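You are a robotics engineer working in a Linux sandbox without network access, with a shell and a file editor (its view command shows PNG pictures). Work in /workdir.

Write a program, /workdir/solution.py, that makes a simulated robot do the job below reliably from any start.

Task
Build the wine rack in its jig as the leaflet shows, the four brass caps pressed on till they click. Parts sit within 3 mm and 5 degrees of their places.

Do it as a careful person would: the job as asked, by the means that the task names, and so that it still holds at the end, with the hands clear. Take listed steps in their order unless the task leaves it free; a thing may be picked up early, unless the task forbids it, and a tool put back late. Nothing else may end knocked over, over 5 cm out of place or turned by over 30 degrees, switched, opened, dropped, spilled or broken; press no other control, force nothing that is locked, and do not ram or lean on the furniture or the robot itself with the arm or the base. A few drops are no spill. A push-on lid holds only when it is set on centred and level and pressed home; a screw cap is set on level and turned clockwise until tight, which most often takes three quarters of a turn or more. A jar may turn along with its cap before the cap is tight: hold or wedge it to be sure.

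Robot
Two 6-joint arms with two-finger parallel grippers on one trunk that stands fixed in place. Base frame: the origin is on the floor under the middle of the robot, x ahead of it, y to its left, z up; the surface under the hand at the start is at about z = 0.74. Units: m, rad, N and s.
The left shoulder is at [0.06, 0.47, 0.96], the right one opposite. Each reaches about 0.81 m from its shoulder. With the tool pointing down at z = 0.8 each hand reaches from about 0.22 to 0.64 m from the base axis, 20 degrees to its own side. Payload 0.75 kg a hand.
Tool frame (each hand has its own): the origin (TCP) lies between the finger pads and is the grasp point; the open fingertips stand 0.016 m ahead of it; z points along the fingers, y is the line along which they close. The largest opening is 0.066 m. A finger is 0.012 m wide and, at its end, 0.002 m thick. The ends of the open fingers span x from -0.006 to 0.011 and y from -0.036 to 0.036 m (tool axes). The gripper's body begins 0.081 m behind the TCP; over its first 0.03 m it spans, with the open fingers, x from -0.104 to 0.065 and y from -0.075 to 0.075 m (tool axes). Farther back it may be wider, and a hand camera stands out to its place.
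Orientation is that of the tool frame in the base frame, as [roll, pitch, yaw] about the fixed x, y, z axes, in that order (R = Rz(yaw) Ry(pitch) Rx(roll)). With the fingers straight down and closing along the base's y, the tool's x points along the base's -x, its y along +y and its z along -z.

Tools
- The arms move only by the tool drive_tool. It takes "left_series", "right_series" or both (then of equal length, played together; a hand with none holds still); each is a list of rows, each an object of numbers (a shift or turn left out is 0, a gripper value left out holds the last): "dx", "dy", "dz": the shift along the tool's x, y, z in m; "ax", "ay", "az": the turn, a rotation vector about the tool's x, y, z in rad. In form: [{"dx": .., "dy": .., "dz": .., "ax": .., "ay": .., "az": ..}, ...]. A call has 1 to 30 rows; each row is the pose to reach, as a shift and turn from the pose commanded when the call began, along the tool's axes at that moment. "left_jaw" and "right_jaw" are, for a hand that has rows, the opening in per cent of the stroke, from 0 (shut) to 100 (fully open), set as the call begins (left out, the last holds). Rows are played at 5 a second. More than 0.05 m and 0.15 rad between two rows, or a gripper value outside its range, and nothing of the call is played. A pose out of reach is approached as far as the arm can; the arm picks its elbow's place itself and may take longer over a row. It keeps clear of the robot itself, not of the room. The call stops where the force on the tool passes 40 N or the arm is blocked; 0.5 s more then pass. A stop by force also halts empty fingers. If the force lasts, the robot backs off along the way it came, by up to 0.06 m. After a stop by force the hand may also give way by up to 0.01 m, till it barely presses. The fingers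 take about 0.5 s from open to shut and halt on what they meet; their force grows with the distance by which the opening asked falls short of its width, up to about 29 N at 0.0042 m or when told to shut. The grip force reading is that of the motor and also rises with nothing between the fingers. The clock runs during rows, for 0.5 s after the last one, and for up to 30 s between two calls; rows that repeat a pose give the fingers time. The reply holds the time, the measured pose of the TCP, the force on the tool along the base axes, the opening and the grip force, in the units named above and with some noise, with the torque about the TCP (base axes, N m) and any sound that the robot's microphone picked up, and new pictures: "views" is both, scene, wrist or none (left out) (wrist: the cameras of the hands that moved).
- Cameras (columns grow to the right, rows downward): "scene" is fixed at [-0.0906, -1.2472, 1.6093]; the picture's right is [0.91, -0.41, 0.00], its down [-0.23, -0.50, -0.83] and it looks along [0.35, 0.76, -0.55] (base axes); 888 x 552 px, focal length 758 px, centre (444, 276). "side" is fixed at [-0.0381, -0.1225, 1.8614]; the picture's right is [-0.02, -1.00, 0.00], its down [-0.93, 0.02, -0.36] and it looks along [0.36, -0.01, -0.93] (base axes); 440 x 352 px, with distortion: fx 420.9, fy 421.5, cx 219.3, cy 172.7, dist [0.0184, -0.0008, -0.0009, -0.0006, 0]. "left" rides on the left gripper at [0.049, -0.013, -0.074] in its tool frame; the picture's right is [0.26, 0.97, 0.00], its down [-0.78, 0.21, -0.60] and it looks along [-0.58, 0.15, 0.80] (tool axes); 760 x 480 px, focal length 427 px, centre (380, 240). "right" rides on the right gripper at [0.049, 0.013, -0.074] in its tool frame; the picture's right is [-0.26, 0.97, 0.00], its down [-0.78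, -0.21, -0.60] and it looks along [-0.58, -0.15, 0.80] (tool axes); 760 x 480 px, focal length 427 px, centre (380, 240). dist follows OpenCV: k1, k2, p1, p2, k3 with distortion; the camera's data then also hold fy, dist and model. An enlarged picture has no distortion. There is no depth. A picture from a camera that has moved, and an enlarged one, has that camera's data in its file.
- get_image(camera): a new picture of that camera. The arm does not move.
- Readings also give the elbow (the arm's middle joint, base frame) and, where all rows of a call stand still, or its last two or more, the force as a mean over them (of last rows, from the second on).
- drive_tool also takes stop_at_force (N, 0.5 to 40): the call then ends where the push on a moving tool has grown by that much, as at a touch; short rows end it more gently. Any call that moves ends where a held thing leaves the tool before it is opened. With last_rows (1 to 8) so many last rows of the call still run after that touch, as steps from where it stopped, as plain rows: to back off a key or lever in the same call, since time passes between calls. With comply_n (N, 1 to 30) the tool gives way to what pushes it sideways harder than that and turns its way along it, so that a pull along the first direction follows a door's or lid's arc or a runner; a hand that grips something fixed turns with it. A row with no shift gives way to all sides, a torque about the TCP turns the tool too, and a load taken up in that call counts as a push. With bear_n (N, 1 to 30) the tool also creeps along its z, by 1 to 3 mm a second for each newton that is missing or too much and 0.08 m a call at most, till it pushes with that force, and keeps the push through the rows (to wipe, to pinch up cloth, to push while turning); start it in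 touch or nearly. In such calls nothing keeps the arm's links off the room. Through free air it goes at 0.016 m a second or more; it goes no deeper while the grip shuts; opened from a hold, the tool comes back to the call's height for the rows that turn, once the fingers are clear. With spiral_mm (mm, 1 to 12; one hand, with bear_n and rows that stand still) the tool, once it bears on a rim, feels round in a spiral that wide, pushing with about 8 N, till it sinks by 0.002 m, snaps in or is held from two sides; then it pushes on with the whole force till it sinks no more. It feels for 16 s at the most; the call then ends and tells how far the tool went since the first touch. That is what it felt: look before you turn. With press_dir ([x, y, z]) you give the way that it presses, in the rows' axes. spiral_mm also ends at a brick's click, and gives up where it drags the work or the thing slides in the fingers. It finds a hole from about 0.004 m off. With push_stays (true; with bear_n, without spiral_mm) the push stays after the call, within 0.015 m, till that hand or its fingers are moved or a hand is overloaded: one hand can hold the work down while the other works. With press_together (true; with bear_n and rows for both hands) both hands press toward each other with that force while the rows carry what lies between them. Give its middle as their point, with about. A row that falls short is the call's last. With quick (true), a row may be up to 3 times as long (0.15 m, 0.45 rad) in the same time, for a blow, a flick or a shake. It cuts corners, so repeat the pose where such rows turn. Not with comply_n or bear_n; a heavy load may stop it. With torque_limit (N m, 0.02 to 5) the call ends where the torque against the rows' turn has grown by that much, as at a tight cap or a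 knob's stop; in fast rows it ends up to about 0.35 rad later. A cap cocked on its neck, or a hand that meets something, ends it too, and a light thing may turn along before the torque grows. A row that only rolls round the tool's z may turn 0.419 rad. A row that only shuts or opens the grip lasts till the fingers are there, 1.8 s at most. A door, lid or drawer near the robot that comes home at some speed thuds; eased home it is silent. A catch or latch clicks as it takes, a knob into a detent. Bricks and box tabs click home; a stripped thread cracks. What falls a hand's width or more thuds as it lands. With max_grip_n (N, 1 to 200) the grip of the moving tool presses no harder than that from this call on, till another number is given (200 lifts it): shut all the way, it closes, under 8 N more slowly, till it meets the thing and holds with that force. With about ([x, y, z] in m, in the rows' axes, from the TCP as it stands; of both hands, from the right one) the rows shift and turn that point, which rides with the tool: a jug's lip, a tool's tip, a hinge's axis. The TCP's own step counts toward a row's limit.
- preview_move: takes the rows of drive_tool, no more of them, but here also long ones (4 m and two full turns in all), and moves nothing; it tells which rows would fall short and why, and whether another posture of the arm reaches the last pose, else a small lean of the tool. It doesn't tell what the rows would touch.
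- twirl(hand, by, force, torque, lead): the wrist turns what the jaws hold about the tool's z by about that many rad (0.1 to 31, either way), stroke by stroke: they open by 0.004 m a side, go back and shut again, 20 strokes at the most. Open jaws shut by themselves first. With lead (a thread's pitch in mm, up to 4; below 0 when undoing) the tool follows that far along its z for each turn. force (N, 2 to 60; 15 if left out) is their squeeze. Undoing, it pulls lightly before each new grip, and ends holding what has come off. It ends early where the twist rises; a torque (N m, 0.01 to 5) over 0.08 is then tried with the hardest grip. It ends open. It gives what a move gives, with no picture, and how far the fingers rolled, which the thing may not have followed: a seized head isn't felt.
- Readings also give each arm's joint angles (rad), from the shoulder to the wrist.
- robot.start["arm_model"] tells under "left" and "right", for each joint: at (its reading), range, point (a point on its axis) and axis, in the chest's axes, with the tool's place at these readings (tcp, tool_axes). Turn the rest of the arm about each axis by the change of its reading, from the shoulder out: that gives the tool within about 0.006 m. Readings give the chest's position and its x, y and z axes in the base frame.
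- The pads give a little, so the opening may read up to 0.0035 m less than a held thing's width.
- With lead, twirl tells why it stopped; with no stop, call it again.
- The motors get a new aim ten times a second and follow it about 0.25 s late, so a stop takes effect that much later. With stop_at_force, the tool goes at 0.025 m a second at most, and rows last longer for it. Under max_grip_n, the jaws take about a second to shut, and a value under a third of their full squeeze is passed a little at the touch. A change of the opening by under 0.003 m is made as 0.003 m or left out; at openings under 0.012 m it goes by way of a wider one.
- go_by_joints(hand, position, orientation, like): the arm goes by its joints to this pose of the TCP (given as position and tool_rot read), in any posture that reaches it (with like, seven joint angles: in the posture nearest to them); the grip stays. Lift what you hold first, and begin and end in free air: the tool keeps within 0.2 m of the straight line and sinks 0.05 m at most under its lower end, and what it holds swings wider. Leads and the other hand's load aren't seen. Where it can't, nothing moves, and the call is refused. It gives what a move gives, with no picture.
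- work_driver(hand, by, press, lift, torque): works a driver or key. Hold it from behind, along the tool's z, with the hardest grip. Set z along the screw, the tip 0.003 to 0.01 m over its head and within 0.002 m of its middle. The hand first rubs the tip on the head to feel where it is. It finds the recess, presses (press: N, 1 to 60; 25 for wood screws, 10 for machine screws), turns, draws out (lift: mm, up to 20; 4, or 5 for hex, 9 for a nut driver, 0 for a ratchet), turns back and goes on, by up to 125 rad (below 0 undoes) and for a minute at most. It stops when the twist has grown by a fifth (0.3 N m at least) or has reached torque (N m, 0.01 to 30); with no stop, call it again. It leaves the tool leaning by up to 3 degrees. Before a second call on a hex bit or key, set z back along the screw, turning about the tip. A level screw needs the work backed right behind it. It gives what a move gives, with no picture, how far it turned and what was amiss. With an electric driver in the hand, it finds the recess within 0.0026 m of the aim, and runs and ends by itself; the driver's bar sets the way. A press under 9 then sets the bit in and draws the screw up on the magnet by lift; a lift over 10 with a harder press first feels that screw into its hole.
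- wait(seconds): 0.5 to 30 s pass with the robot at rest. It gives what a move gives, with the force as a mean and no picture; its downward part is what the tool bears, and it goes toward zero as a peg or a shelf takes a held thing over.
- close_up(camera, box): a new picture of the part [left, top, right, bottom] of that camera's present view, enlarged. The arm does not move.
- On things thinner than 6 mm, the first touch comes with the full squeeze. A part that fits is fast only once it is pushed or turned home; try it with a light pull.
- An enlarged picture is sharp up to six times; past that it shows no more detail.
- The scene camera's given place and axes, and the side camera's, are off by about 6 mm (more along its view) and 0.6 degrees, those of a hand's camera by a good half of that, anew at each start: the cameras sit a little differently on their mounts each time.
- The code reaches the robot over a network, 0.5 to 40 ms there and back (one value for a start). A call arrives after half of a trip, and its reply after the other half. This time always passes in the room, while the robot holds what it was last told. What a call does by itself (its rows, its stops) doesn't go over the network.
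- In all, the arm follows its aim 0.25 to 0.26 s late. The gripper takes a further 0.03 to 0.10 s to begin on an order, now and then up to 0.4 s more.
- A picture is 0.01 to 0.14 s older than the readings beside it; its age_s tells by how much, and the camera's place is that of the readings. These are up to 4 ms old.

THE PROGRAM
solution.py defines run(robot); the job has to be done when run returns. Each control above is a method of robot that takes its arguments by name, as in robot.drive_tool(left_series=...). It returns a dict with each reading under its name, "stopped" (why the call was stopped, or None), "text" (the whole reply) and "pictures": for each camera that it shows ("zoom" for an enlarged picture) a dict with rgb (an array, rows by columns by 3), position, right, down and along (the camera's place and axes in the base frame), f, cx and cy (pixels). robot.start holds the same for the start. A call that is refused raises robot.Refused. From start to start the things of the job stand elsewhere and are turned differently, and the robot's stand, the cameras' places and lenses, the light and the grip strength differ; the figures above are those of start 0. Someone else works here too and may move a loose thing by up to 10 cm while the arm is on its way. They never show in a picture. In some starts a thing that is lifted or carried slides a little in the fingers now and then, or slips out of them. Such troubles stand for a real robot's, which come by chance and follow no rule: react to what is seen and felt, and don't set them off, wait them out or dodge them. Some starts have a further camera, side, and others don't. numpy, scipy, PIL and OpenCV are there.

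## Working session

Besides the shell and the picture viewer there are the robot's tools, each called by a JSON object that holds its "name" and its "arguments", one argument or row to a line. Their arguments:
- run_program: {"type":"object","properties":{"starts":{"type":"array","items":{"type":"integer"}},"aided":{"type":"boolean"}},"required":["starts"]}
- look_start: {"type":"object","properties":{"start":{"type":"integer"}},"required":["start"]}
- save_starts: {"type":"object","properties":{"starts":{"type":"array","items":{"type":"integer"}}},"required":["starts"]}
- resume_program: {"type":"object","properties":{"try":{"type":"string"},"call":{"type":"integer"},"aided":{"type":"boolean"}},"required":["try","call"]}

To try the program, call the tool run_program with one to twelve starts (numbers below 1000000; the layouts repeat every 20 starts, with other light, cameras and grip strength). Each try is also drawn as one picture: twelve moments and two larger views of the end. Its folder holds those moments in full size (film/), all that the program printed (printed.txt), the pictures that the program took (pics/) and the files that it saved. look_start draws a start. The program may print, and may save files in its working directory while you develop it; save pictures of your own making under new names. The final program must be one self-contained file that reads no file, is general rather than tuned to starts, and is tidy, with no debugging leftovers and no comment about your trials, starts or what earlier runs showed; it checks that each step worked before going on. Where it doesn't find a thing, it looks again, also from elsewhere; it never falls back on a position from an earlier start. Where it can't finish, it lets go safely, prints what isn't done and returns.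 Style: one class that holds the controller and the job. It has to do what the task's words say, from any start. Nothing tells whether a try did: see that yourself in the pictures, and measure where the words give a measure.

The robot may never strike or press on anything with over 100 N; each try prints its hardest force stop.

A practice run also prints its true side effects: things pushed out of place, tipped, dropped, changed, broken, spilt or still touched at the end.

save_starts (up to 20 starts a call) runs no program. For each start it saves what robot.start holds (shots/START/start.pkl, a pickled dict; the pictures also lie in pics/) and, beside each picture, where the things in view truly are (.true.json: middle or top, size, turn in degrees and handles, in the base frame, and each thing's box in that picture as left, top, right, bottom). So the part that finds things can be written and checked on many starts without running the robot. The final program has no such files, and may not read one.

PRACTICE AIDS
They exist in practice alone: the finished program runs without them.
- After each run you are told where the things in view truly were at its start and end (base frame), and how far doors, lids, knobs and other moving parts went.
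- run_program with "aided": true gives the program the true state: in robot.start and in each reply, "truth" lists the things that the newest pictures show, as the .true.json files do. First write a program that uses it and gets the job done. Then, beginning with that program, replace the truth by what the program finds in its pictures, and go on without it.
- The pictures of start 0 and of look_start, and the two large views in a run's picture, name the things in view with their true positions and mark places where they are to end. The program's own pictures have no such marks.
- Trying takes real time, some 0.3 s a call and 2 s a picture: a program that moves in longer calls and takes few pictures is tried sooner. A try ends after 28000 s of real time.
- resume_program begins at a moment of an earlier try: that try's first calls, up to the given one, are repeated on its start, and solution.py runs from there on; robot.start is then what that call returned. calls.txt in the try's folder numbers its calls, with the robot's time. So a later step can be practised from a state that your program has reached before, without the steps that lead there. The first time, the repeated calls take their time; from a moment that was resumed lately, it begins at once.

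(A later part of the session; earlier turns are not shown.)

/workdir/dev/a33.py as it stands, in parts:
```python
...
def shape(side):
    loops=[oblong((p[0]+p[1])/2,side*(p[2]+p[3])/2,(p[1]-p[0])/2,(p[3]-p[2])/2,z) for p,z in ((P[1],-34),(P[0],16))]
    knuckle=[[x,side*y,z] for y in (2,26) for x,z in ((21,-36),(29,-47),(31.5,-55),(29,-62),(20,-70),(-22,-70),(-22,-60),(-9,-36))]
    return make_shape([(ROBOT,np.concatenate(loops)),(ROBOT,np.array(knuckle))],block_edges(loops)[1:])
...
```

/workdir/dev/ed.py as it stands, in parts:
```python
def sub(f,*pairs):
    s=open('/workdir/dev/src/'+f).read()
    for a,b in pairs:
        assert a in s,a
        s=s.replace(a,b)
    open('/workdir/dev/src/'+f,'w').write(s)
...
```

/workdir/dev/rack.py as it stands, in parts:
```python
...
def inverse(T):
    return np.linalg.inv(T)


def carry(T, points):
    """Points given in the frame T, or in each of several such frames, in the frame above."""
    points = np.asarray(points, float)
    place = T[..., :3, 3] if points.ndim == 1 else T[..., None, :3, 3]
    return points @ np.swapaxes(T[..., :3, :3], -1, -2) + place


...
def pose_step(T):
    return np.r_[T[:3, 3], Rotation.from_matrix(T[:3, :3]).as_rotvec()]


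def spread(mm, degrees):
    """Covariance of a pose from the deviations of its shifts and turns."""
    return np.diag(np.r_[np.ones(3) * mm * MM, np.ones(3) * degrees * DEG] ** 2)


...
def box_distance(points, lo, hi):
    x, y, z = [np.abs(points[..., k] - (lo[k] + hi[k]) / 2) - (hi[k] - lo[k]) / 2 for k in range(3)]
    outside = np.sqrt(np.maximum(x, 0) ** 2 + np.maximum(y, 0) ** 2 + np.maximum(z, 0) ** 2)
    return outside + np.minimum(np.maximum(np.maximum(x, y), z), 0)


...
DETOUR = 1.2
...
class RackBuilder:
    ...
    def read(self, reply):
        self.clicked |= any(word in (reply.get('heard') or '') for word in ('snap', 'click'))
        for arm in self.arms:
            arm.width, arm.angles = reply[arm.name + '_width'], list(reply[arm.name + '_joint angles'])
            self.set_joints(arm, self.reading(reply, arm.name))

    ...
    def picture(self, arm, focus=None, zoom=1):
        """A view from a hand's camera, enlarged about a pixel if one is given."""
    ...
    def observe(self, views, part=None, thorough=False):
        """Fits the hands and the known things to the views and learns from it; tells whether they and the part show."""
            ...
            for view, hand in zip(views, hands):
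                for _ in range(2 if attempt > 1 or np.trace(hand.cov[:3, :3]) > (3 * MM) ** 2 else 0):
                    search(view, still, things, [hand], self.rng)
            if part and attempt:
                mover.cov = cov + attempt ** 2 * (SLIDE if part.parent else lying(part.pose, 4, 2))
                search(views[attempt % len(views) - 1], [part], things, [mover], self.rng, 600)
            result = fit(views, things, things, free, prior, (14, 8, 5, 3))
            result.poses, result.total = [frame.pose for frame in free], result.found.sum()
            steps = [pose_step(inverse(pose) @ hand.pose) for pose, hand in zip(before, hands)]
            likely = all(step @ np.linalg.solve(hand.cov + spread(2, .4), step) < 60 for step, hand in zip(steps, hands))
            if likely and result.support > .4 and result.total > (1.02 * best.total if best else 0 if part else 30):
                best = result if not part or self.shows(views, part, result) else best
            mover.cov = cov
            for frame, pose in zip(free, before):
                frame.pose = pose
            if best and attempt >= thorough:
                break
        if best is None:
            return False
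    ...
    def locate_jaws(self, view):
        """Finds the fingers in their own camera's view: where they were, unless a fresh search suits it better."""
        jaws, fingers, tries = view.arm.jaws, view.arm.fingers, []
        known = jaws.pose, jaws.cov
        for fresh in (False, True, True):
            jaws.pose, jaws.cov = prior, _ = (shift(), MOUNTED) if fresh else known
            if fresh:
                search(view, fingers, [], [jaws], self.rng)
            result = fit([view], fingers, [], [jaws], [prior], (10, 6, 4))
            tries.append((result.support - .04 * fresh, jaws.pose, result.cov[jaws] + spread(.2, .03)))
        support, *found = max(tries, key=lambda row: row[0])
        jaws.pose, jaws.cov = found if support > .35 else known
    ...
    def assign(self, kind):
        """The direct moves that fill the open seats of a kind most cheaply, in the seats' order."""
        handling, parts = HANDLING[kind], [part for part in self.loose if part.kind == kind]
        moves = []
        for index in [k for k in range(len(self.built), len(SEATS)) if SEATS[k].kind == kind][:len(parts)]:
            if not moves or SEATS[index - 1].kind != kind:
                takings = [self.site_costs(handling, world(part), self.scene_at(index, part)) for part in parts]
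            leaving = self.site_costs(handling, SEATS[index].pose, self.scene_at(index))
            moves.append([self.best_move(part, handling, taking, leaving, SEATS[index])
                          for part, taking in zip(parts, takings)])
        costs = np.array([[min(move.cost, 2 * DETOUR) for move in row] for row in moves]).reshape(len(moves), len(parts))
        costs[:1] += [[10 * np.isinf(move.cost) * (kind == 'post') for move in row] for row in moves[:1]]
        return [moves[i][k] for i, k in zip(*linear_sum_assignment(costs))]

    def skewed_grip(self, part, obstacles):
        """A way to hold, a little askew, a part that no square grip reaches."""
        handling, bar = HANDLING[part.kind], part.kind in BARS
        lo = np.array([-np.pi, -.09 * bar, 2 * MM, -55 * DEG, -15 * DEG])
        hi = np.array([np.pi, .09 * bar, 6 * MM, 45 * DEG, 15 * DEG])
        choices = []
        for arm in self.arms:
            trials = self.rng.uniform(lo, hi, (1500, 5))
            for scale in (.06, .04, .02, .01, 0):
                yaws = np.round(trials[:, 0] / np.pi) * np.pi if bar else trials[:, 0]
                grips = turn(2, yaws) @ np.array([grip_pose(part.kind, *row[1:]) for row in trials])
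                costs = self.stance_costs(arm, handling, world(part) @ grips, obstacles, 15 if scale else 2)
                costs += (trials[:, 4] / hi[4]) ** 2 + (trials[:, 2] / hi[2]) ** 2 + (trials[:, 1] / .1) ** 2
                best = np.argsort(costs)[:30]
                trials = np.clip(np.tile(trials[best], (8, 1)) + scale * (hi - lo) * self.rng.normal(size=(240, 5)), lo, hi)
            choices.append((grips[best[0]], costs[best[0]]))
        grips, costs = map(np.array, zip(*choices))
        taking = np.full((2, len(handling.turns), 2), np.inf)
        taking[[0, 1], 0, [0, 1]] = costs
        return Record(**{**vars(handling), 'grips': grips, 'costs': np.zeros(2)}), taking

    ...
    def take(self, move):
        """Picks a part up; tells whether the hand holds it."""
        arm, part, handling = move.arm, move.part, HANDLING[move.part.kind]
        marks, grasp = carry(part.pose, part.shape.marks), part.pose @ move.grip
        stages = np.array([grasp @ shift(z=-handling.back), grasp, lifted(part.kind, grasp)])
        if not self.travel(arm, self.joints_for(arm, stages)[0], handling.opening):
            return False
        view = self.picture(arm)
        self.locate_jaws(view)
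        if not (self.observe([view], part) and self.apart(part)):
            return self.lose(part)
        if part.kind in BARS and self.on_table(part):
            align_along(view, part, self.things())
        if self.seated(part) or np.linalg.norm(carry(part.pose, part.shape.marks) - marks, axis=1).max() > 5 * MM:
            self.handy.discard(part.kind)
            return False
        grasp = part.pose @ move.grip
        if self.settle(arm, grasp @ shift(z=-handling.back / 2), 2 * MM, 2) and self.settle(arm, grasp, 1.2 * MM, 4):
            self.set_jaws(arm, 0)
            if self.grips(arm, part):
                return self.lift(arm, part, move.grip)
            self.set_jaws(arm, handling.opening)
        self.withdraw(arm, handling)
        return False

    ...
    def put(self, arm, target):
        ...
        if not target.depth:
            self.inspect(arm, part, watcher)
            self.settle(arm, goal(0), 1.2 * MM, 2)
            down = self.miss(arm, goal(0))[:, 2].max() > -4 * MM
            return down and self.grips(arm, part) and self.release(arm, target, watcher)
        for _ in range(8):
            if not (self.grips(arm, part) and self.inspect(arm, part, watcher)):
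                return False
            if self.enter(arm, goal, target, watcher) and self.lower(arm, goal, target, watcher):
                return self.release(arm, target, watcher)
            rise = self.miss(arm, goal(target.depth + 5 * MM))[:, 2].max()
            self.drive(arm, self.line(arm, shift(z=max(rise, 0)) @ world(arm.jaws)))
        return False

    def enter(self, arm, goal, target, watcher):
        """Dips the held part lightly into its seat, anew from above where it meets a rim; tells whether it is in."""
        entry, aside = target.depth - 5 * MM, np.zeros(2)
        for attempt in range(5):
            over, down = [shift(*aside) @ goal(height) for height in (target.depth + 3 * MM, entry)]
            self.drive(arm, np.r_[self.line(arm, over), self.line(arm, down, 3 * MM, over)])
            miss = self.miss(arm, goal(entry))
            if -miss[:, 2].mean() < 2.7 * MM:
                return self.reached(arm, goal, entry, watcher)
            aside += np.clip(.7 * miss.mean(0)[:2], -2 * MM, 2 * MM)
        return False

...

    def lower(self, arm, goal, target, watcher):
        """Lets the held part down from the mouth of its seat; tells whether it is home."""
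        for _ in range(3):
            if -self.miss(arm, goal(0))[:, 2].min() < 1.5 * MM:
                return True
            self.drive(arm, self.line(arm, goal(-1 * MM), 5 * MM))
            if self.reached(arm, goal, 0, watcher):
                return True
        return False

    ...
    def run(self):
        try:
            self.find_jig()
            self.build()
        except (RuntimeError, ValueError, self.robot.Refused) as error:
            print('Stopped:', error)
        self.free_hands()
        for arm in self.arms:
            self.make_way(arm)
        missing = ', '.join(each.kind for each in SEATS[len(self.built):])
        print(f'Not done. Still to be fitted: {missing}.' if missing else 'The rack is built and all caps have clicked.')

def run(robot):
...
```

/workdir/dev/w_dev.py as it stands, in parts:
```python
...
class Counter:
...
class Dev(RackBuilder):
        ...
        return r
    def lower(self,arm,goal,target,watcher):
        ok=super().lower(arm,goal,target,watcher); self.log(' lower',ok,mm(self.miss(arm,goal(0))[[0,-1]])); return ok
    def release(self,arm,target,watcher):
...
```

View /workdir/dev/m1.png

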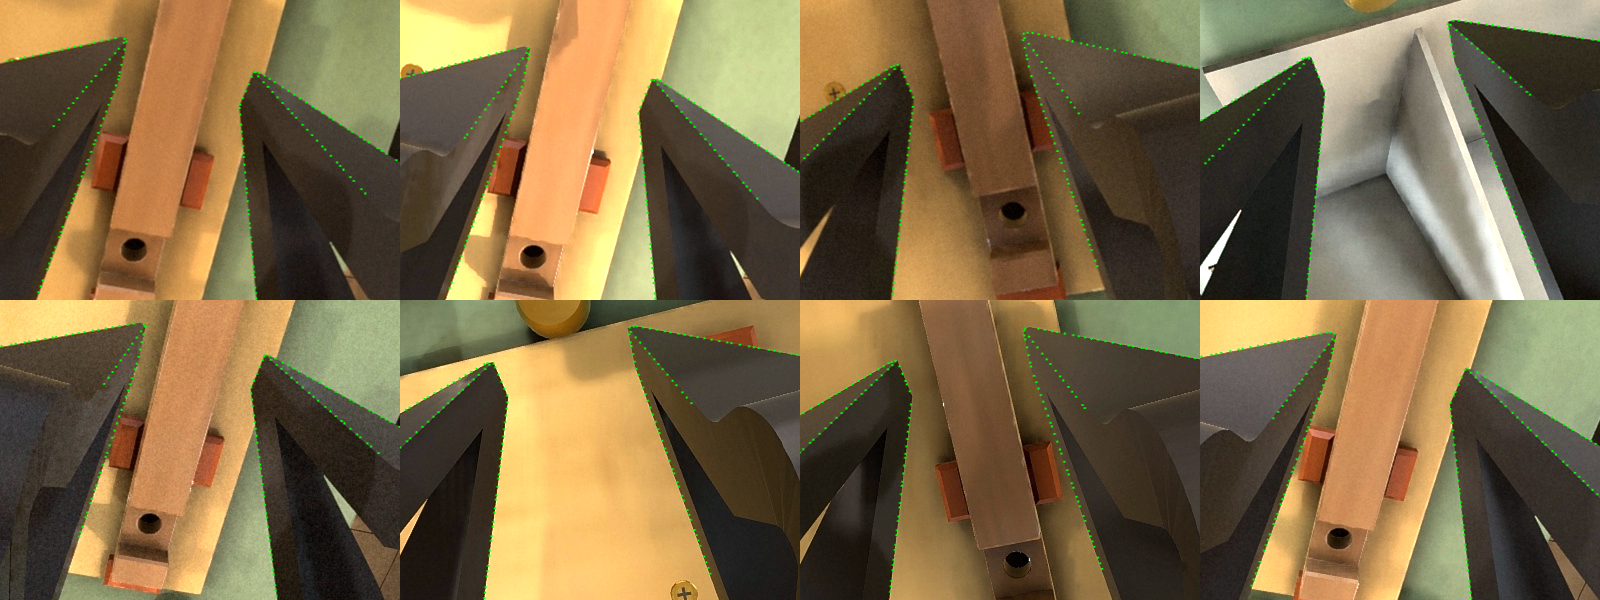

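```bash
cd /workdir/dev; python3 - <<'E'
from ed import *
sub('h_work.py',("""        view = self.picture(arm)
        self.locate_jaws(view)
        if not (self.observe([view], part)""","""        view = self.picture(arm)
        if not (self.observe([view], part)"""))
sub('e_control.py',('"""Finds the fingers in their own camera\'s view: where they were, unless a fresh search suits it better."""','"""Finds the wide open fingers in their own camera\'s view: where they were, unless a fresh search does better."""'))
E
./mk.sh; awk 'length>120{print FILENAME": "FNR": "length}' src/*.py; python3 -m pyflakes rack.py 2>&1 | head; cat src/a_geometry.py; sed -n 1,10p src/b_shapes.py; sed -n 32,152p src/b_shapes.py; sed -n 176,200p src/b_shapes.py; sed -n 233,330p src/c_vision.py
```

```text
src/b_shapes.py: 188: 122
src/e_control.py: 321: 121
src/e_control.py: 347: 121
src/g_plan.py: 48: 121
src/g_plan.py: 66: 124
src/h_work.py: 301: 121
python3.13: No module named pyflakes
"""Builds the wine rack in its jig.

Every part has a solid model. Pictures are matched against the edges of these models, which gives the
poses of the parts and of the hands, and so teaches the program how far each arm is from where it reads.
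One hand carries a part while the other hand's camera watches it go into its seat.

Poses are 4 x 4 matrices. The world's origin is the middle of the top of the jig's board, x away from
the robot and z up.
"""
from dataclasses import make_dataclass
from types import SimpleNamespace as Record

import cv2
import numpy as np
from scipy.linalg import block_diag
from scipy.optimize import linear_sum_assignment
from scipy.spatial import ConvexHull
from scipy.spatial.transform import Rotation

MM, DEG = 1e-3, np.pi / 180


# ---------------------------------------------------------------- poses

# A pose within its parent, with the covariance of a small step from it and, for a body, its shape.
Frame = make_dataclass('Frame', ['pose', ('cov', object, None), ('shape', object, None),
                                 ('parent', object, None), ('kind', str, '')], eq=False, repr=False)


def unit(v):
    v = np.asarray(v, float)
    return v / np.maximum(np.linalg.norm(v, axis=-1, keepdims=True), 1e-12)


def shift(x=0., y=0., z=0.):
    T = np.eye(4)
    T[:3, 3] = x, y, z
    return T


def turn(axis, angle):
    """The pose, or poses, turned about one of the three axes."""
    T = np.tile(np.eye(4), np.shape(angle) + (1, 1))
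    i, j = (axis + 1) % 3, (axis + 2) % 3
    T[..., i, i] = T[..., j, j] = np.cos(angle)
    T[..., j, i], T[..., i, j] = np.sin(angle), -np.sin(angle)
    return T


def pose_of(position, R):
    T = shift(*position)
    T[:3, :3] = R
    return T


def inverse(T):
    return np.linalg.inv(T)


def carry(T, points):
    """Points given in the frame T, or in each of several such frames, in the frame above."""
    points = np.asarray(points, float)
    place = T[..., :3, 3] if points.ndim == 1 else T[..., None, :3, 3]
    return points @ np.swapaxes(T[..., :3, :3], -1, -2) + place


def step_pose(step):
    return pose_of(step[:3], Rotation.from_rotvec(step[3:]).as_matrix())


def pose_step(T):
    return np.r_[T[:3, 3], Rotation.from_matrix(T[:3, :3]).as_rotvec()]


def spread(mm, degrees):
    """Covariance of a pose from the deviations of its shifts and turns."""
    return np.diag(np.r_[np.ones(3) * mm * MM, np.ones(3) * degrees * DEG] ** 2)


def lying(T, mm, degrees):
    """Covariance of a pose that is free on the table's plane only."""
    axes = np.kron(np.eye(2), T[:3, :3])
    return axes.T @ spread((mm, mm, .1), (.05, .05, degrees)) @ axes


def world(frame):
    return frame.pose if frame.parent is None else world(frame.parent) @ frame.pose


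def chain(frame):
    return [] if frame is None else [frame] + chain(frame.parent)


# ---------------------------------------------------------------- solid models (sizes in mm)

TABLE, PLY, OAK, DARK, STOP, BRASS, ROBOT, BEECH, CARD = range(9)
PITCH, BAR_LENGTH, BAR_WIDTH, BAR_HEIGHT, NOTCH = 104, 252, 19.8, 18, 20.8
POST_RADIUS, POST_LENGTH, TENON_RADIUS, LOWER_TENON, UPPER_TENON = 9.95, 105, 4, 17, 26
CAP_RADIUS, CAP_HEIGHT = 11, 13
BOARD, HOLDER, HOLDER_HOLES = (270, 280, 8), (36, 200, 22), (-75, -25, 25, 75)
TABLE_Z = -BOARD[2] * MM
# A finger's cross-section at its root and at its tip: middle x and y, half widths, z.
FINGER = ((.65, 14.5, 18.85, 9.55, -34), (4.7, .9, 5, .9, 16))
def ring(radius, z, x=0, y=0, n=24):
    angle = np.arange(n) * 2 * np.pi / n
    return np.c_[x + radius * np.cos(angle), y + radius * np.sin(angle), np.full(n, z)]


def planes_of(points):
    planes = ConvexHull(points).equations
    return planes[np.unique(planes.round(6), axis=0, return_index=True)[1]]


def block_edges(loops):
    """Edges of a convex block given as loops from the bottom up; each is two ends and its faces' normals."""
    stack = [(loops[0] + loops[0].mean(0)) / 2, *loops, (loops[-1] + loops[-1].mean(0)) / 2]
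    edges = []
    for below, loop, above in zip(stack, stack[1:], stack[2:]):
        onward = np.roll(loop, -1, 0)
        lower, upper = unit(np.cross(onward - loop, loop - below)), unit(np.cross(onward - loop, above - loop))
        edges.append(np.stack([loop, onward, lower, upper], 1))
        if len(loop) == 4 and above is not stack[-1]:
            edges.append(np.stack([loop, above, upper, np.roll(upper, 1, 0)], 1))
    return edges


def hole_edges(radius, z, x, y, up):
    rim = ring(radius, z, x, y)
    onward = np.roll(rim, -1, 0)
    return np.stack([rim, onward, np.tile([0., 0, up], (len(rim), 1)), unit([x, y, z] - (rim + onward) / 2)], 1)


def make_shape(pieces, edges=(), cones=(), marks=((0, 0, 0),), notches=()):
    """A shape in metres from convex pieces (material, corners), sharp edges and round walls (r, z, r, z).

    Its marks are the points at which it meets other parts.
    """
    pieces = [(material, corners * MM) for material, corners in pieces]
    edges = np.concatenate([np.zeros((0, 4, 3)), *edges]) * [[MM], [MM], [1], [1]]
    run = edges[:, 1] - edges[:, 0]
    count = np.maximum(np.round(np.linalg.norm(run, axis=1) / MM), 1).astype(int)
    edge = np.repeat(np.arange(len(edges)), count)
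    share = (np.arange(len(edge)) - (np.cumsum(count) - count)[edge] + .5) / count[edge]
    corners = np.concatenate([corners for _, corners in pieces])
    lo, hi = corners.min(0), corners.max(0)
    return Record(pieces=[(material, planes_of(corners)) for material, corners in pieces], material=pieces[0][0],
                  boxes=[(corners.min(0), corners.max(0)) for _, corners in pieces],
                  lo=lo, hi=hi, bounds=planes_of(box(lo, hi)), edges=edges, edge=edge,
                  points=edges[edge, 0] + share[:, None] * run[edge], along=unit(run[edge]),
                  filling=skin(box(lo + (hi - lo) / 8, hi - (hi - lo) / 8), min(hi - lo) / 3 + 2 * MM),
                  cones=np.array(cones) * MM, marks=np.array(marks) * MM, notches=notches)


def blocks_shape(*blocks):
    return make_shape([(ROBOT, box(lo, hi)) for lo, hi in blocks])


def jig_shape():
    loops = [oblong(0, 0, BOARD[0] / 2, BOARD[1] / 2, z) for z in (-BOARD[2], 0)]
    pieces, edges = [(PLY, np.concatenate(loops))], block_edges(loops)
    for sx, sy in ((1, 1), (1, -1), (-1, 1), (-1, -1)):
        edges.append(hole_edges(3.5, 0, sx * 52, sy * 52, 1))
        for x, y, hx, hy in ((PITCH - 15.25, 76, 4.7, 10), (PITCH + 15.25, 76, 4.7, 10), (PITCH, 133, 12, 6.4)):
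            loops = [oblong(sx * x, sy * y, hx - cut, hy - cut, z) for cut, z in ((0, 0), (0, 4), (2, 6))]
            pieces.append((STOP, np.concatenate(loops)))
            edges += block_edges(loops)
    return make_shape(pieces, edges)


def holder_shape():
    loops = [oblong(0, 0, HOLDER[0] / 2, HOLDER[1] / 2, z) for z in (-HOLDER[2], 0)]
    return make_shape([(PLY, np.concatenate(loops))], block_edges(loops))


def bar_shape(material, notches, holes):
    """A bar along x about its middle; notches are 1 for up and -1 for down."""
    end, side, top, half, bevel = BAR_LENGTH / 2, BAR_WIDTH / 2, BAR_HEIGHT / 2, NOTCH / 2, 1
    places = (-PITCH, 0, PITCH)
    profile = []
    for up in (-1, 1):
        wall = ((half + bevel, top), (half, top - bevel), (half, 0))
        cuts = [(x + s * u, up * z) for x, notch in zip(places, notches) if notch == up
                for s in (-1, 1) for u, z in wall[::-s]]
        profile += [(-end, up * top), *cuts, (end, up * top)][::-up]
    near, far = [np.array([[x, y, z] for x, z in profile], float) for y in (-side, side)]
    run = unit(np.roll(near, -1, 0) - near)
    face = np.c_[run[:, 2], run[:, 1], -run[:, 0]]
    edges = [np.stack([p, np.roll(p, -1, 0), face, np.tile([0., y, 0], (len(p), 1))], 1)
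             for p, y in ((near, -1), (far, 1))]
    edges.append(np.stack([near, far, face, np.roll(face, 1, 0)], 1))
    if holes:
        edges += [hole_edges(4.55, 0 if notches[0] == up else up * top, x, 0, up)
                  for x in (-PITCH, PITCH) for up in (-1, 1)]
    limits = [-end, *[x + s * half for x in places for s in (-1, 1)], end]
    pieces = [(material, box((a, -side, -top), (b, side, top))) for a, b in zip(limits[::2], limits[1::2])]
    pieces += [(material, box((x - half, -side, -notch * top), (x + half, side, 0)))
               for x, notch in zip(places, notches)]
    return make_shape(pieces, edges, marks=[(x, 0, 0) for x in places], notches=notches)


def turned_shape(sections, marks):
    pieces, edges, cones = [], [], []
    for material, profile in sections:
        pieces.append((material, np.concatenate([ring(r, z, n=16) for r, z in profile])))
        edges += block_edges([ring(r, z) for r, z in profile])
        cones += [a + b for a, b in zip(profile, profile[1:])]
    return make_shape(pieces, edges, cones, marks)


def post_shape():
    """A post along z about its lower shoulder."""
    R, r, low, high = POST_RADIUS, TENON_RADIUS, -LOWER_TENON, POST_LENGTH + UPPER_TENON
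    return turned_shape([(OAK, [(R - 1, 0), (R, 1), (R, POST_LENGTH - 1), (R - 1, POST_LENGTH)]),
                         (BEECH, [(r - 1.2, low), (r, low + 1.2), (r, 0)]),
                         (BEECH, [(r, POST_LENGTH), (r, high - 1.2), (r - 1.2, high)])],
                        [(0, 0, -10), (0, 0, high - 10)])


def cap_shape():
    """A cap along z about the middle of its open end."""
    profile = [(CAP_RADIUS, 0), (CAP_RADIUS, CAP_HEIGHT - 2.5), (CAP_RADIUS - 1.5, CAP_HEIGHT)]
    return turned_shape([(BRASS, profile)], [(0, 0, 0)])


    return outside + np.minimum(np.maximum(np.maximum(x, y), z), 0)


def clearance(points, radii, obstacles, enough=.02):
    """For each set of balls, the least distance from them to the obstacles, up to enough."""
    least = np.full(len(points), enough)
    for first in range(0, len(radii), 64):
        group, reach = points[:, first:first + 64], radii[first:first + 64]
        middle = group.mean(1)
        size = (np.linalg.norm(group - middle[:, None], axis=2) + reach).max(1)
        for obstacle in obstacles:
            back, shape = inverse(world(obstacle)), obstacle.shape
            near = np.flatnonzero((box_distance(carry(back, middle), shape.lo, shape.hi) < size + least) & (least > -.01))
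            if len(near):
                local = carry(back, group[near])
                i, j = np.nonzero(box_distance(local, shape.lo, shape.hi) < reach + least[near, None])
                distance = np.min([box_distance(local[i, j], *limits) for limits in shape.boxes], 0) - reach[j]
                np.minimum.at(least, near[i], distance)
    return least


def align_along(view, bar, scenery):
    """Slides a lying bar along itself to where its ends and notches show best."""
    start, tries = bar.pose, []
    for x in np.arange(-17, 18) * 6 * MM:
        bar.pose = start @ shift(x)
        result = fit([view], [bar], scenery, [bar], reaches=(9, 4))
        tries.append((result.crisp.sum() - result.due.sum() / 2, bar.pose) if x else
                     (result.crisp.sum() - result.due.sum() / 2 + 8, start))
    bar.pose = max(tries, key=lambda row: row[0])[1]


def pixel_grid(view, gap):
    x, y = np.meshgrid(*[np.arange(n // gap) * gap + (gap - 1) / 2 for n in view.size])
    return np.c_[x.ravel(), y.ravel()], x.shape


def colours_at(views, thing, scenery):
    """For points of a thing that should show in the views, the probability that they have its colour."""
    chances = [np.zeros(1)]
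    for view in views:
        pixel, depth = project(view, carry(world(thing), thing.shape.filling))
        pixel = pixel[(depth > .02) & (pixel > 0).all(1) & (pixel < view.size - 2).all(1)]
        _, material, owner = cast(view, pixel, scenery)
        shows = owner == scenery.index(thing)
        column, row = (pixel[shows] / 2).astype(int).T
        chances.append(view.chance[row, column, material[shows]])
    return np.concatenate(chances)


def filled(views, thing, scenery):
    return colours_at(views, thing, scenery).mean()


def notches_agree(views, bar, scenery):
    """Whether a bar's upper face is unevenly lit where it should be notched and even elsewhere, from -1 to 1."""
    T, total = world(bar), 0
    up = np.round(T[2, :3])
    along, across = np.meshgrid(np.arange(-17, 18) * MM, np.array([-7, -6, 6, 7]) * MM)
    patch = along[..., None] * [1, 0, 0] + across[..., None] * np.cross(up, [1, 0, 0]) + up * bar.shape.hi
    for mark, notch in zip(bar.shape.marks, bar.shape.notches):
        votes = []
        for view in views:
            pixel, depth = project(view, carry(T, mark + patch))
            if (depth > .02).all() and (pixel > 0).all() and (pixel < view.size - 1).all():
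                if (cast(view, pixel[:, ::4].reshape(-1, 2), scenery)[0] > depth[:, ::4].ravel() - 3 * MM).all():
                    light = tone(cv2.remap(view.rgb, pixel.astype(np.float32), None, cv2.INTER_LINEAR))[..., 0].mean(0)
                    light -= np.linspace(light[:3].mean(), light[-3:].mean(), len(light))
                    votes.append(np.clip(np.log(light.std() / .07 + 1e-6), -1, 1))
        total += (1 if up[2] * notch >= 0 else -1) * sum(votes) / (len(votes) + .3) / 3
    return total


MAP_CELL = 4 * MM
MAP_GRID = np.stack(np.meshgrid(np.arange(-.4, .44, MAP_CELL), np.arange(-.7, .7, MAP_CELL), indexing='ij'), -1)


def table_map(views, scenery, z):
    """The materials as seen from above at height z, leaving out what the scenery explains or hides."""
    points = np.dstack([MAP_GRID, np.full(MAP_GRID.shape[:2], z)])
    total, weights = np.zeros((*MAP_GRID.shape[:2], len(COLOURS))), 1e-6
    for view in views:
        pixels, size = pixel_grid(view, 4)
        free = (cast(view, pixels, scenery)[2] < 0).reshape(size).astype(np.float32)
        pixel, depth = project(view, points)
        at = (pixel + .5).astype(np.float32)
        sight = points - world(view.camera)[:3, 3]
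        weight = cv2.remap(cv2.erode(free, None), at / 4 - .5, None, cv2.INTER_NEAREST) * (depth > .02)
        weight = (weight * sight[..., 2] ** 6 / (sight ** 2).sum(-1) ** 4).astype(np.float32)[..., None]
        total, weights = total + weight * cv2.remap(view.chance, at / 2 - .5, None, cv2.INTER_LINEAR), weights + weight
    return total / weights


def oblongs(inside, around, length, width, yaws, count):
    """The likeliest places in a map for an oblong of one material amid another: scores and poses, best first."""
    n = int(np.hypot(length, width) / 2 * MM / MAP_CELL) + 4
    offsets = np.mgrid[-n:n + 1, -n:n + 1].transpose(1, 2, 0) * MAP_CELL / MM
    best, best_yaw, cores = np.zeros(inside.shape), np.zeros(inside.shape, int), []
    for k, yaw in enumerate(yaws):
        beyond = (np.abs(offsets @ turn(2, yaw)[:2, :2]) - [length / 2, width / 2]).max(-1)
        core, rim = beyond < -1, (beyond > 2) & (beyond < 11)
        within, without = [cv2.filter2D(chance, -1, np.float32(mask / mask.sum()), borderType=cv2.BORDER_CONSTANT)
                           for chance, mask in ((inside, core), (around, rim))]
        score = within * (.3 + .7 * without)
        best_yaw[score > best], best = k, np.maximum(best, score)
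        cores.append(np.argwhere(core) - n)
    peaks = np.argwhere((best == cv2.dilate(best, np.ones((5, 5)))) & (best > .13))
    found, taken = [], np.zeros(inside.shape, bool)
    for i, j in peaks[np.argsort(-best[tuple(peaks.T)])][:20 * count]:
        cells = tuple(np.clip(cores[best_yaw[i, j]] + [i, j], 0, np.array(inside.shape) - 1).T)
        if taken[cells].mean() < .15:
            taken[cells] = True
            found.append((best[i, j], shift(*MAP_GRID[i, j]) @ turn(2, yaws[best_yaw[i, j]])))
    return found[:count]
```

```bash
cd /workdir/dev; python3 - <<'E'
from ed import *
sub('b_shapes.py',("""            near = np.flatnonzero((box_distance(carry(back, middle), shape.lo, shape.hi) < size + least) & (least > -.01))
""","""            apart = box_distance(carry(back, middle), shape.lo, shape.hi)
            near = np.flatnonzero((apart < size + least) & (least > -.01))
"""))
sub('e_control.py',("""            steps = [pose_step(inverse(pose) @ hand.pose) for pose, hand in zip(before, hands)]
            likely = all(step @ np.linalg.solve(hand.cov + spread(2, .4), step) < 60 for step, hand in zip(steps, hands))
""","""            steps = [(pose_step(inverse(pose) @ hand.pose), hand.cov) for pose, hand in zip(before, hands)]
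            likely = all(step @ np.linalg.solve(doubt + spread(2, .4), step) < 60 for step, doubt in steps)
"""),
('"""Finds the wide open fingers in their own camera\'s view: where they were, unless a fresh search does better."""','"""Finds the wide open fingers in their camera\'s view: where they were, unless a fresh search does better."""'))
sub('g_plan.py',("""        costs = np.array([[min(move.cost, 2 * DETOUR) for move in row] for row in moves]).reshape(len(moves), len(parts))
        costs[:1] += [[10 * np.isinf(move.cost) * (kind == 'post') for move in row] for row in moves[:1]]
""","""        direct = np.array([[move.cost for move in row] for row in moves]).reshape(len(moves), len(parts))
        costs = np.minimum(direct, 2 * DETOUR)
        costs[:1] += 10 * np.isinf(direct[:1]) * (kind == 'post')
"""),
("""                trials = np.clip(np.tile(trials[best], (8, 1)) + scale * (hi - lo) * self.rng.normal(size=(240, 5)), lo, hi)
""","""                jitter = scale * (hi - lo) * self.rng.normal(size=(240, 5))
                trials = np.clip(np.tile(trials[best], (8, 1)) + jitter, lo, hi)
"""))
sub('h_work.py',("""        print(f'Not done. Still to be fitted: {missing}.' if missing else 'The rack is built and all caps have clicked.')
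""","""        print(f'Not done. Still to be fitted: {missing}.' if missing else 'The rack is built; all caps have clicked.')
"""))
E
./mk.sh; awk 'length>120{print FILENAME": "FNR": "length}' src/*.py; tail -8 rack.py; python3 - <<'E'
import ast,re,collections
s=open('/workdir/dev/rack.py').read(); t=ast.parse(s)
words=collections.Counter()
for n in ast.walk(t):
    if isinstance(n,ast.Name) and isinstance(n.ctx,ast.Load): words[n.id]+=1
    if isinstance(n,ast.Attribute): words[n.attr]+=1
for n in ast.walk(t):
    if isinstance(n,ast.FunctionDef):
        if not words[n.name]: print('unused fn',n.name)
        loads={m.id for m in ast.walk(n) if isinstance(m,ast.Name) and isinstance(m.ctx,ast.Load)}
        for m in ast.walk(n):
            if isinstance(m,ast.Name) and isinstance(m.ctx,ast.Store) and m.id not in loads and m.id!='_': print('unused var',n.name,m.id)
        for a in n.args.args:
            if a.arg not in loads and a.arg!='self': print('unused arg',n.name,a.arg)
for n in t.body:
    if isinstance(n,ast.Assign):
        for m in ast.walk(n):
            if isinstance(m,ast.Name) and isinstance(m.ctx,ast.Store) and not words[m.id]: print('unused const',m.id)
E
./use.sh w_dev.py; cp -r src src_024; python3 -c "
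import sys; sys.path.insert(0,'/workdir'); import solution"
```

```text
        self.free_hands()
        for arm in self.arms:
            self.make_way(arm)
        missing = ', '.join(each.kind for each in SEATS[len(self.built):])
        print(f'Not done. Still to be fitted: {missing}.' if missing else 'The rack is built; all caps have clicked.')

def run(robot):
    RackBuilder(robot).run()
unused fn __init__
unused var enter attempt
unused arg lower target
```

```bash
cd /workdir/dev; python3 - <<'E'
from ed import *
sub('h_work.py',("        for attempt in range(5):\n            over, down","        for _ in range(5):\n            over, down"),
("self.lower(arm, goal, target, watcher)","self.lower(arm, goal, watcher)"),("def lower(self, arm, goal, target, watcher)","def lower(self, arm, goal, watcher)"))
sub('../w_dev.py',("def lower(self,arm,goal,target,watcher)","def lower(self,arm,goal,watcher)"),("super().lower(arm,goal,target,watcher)","super().lower(arm,goal,watcher)"))
E
printf '\n\ndef run(robot):\n    RackBuilder(robot).run()\n' > src/z_end.py; ./use.sh w_dev.py; rm -rf src_024; cp -r src src_024; tail -6 rack.py; grep -n -B3 '^# ------' rack.py | head -60; python3 -c "
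import sys; sys.path.insert(0,'/workdir'); import solution"
```

```text
        missing = ', '.join(each.kind for each in SEATS[len(self.built):])
        print(f'Not done. Still to be fitted: {missing}.' if missing else 'The rack is built; all caps have clicked.')


def run(robot):
    RackBuilder(robot).run()
20-MM, DEG = 1e-3, np.pi / 180
21-
22-
23:# ---------------------------------------------------------------- poses
--
91-    return [] if frame is None else [frame] + chain(frame.parent)
92-
93-
94:# ---------------------------------------------------------------- solid models (sizes in mm)
--
288-    return least
289-
290-
291:# ---------------------------------------------------------------- matching models to pictures
--
615-    return found[:count]
616-
617-
618:# ---------------------------------------------------------------- arm kinematics
--
700-    return np.r_[finger, finger * [1, -1, 1], palm], np.r_[finger_radii, finger_radii, np.full(len(palm), 12 * MM)]
701-
702-
703:# ---------------------------------------------------------------- the leaflet's steps and the ways to hold a part
--
783-MOST_SETBACKS, MOST_MOVES = 8, 70
784-
785-
786:# ---------------------------------------------------------------- the controller and the job
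```

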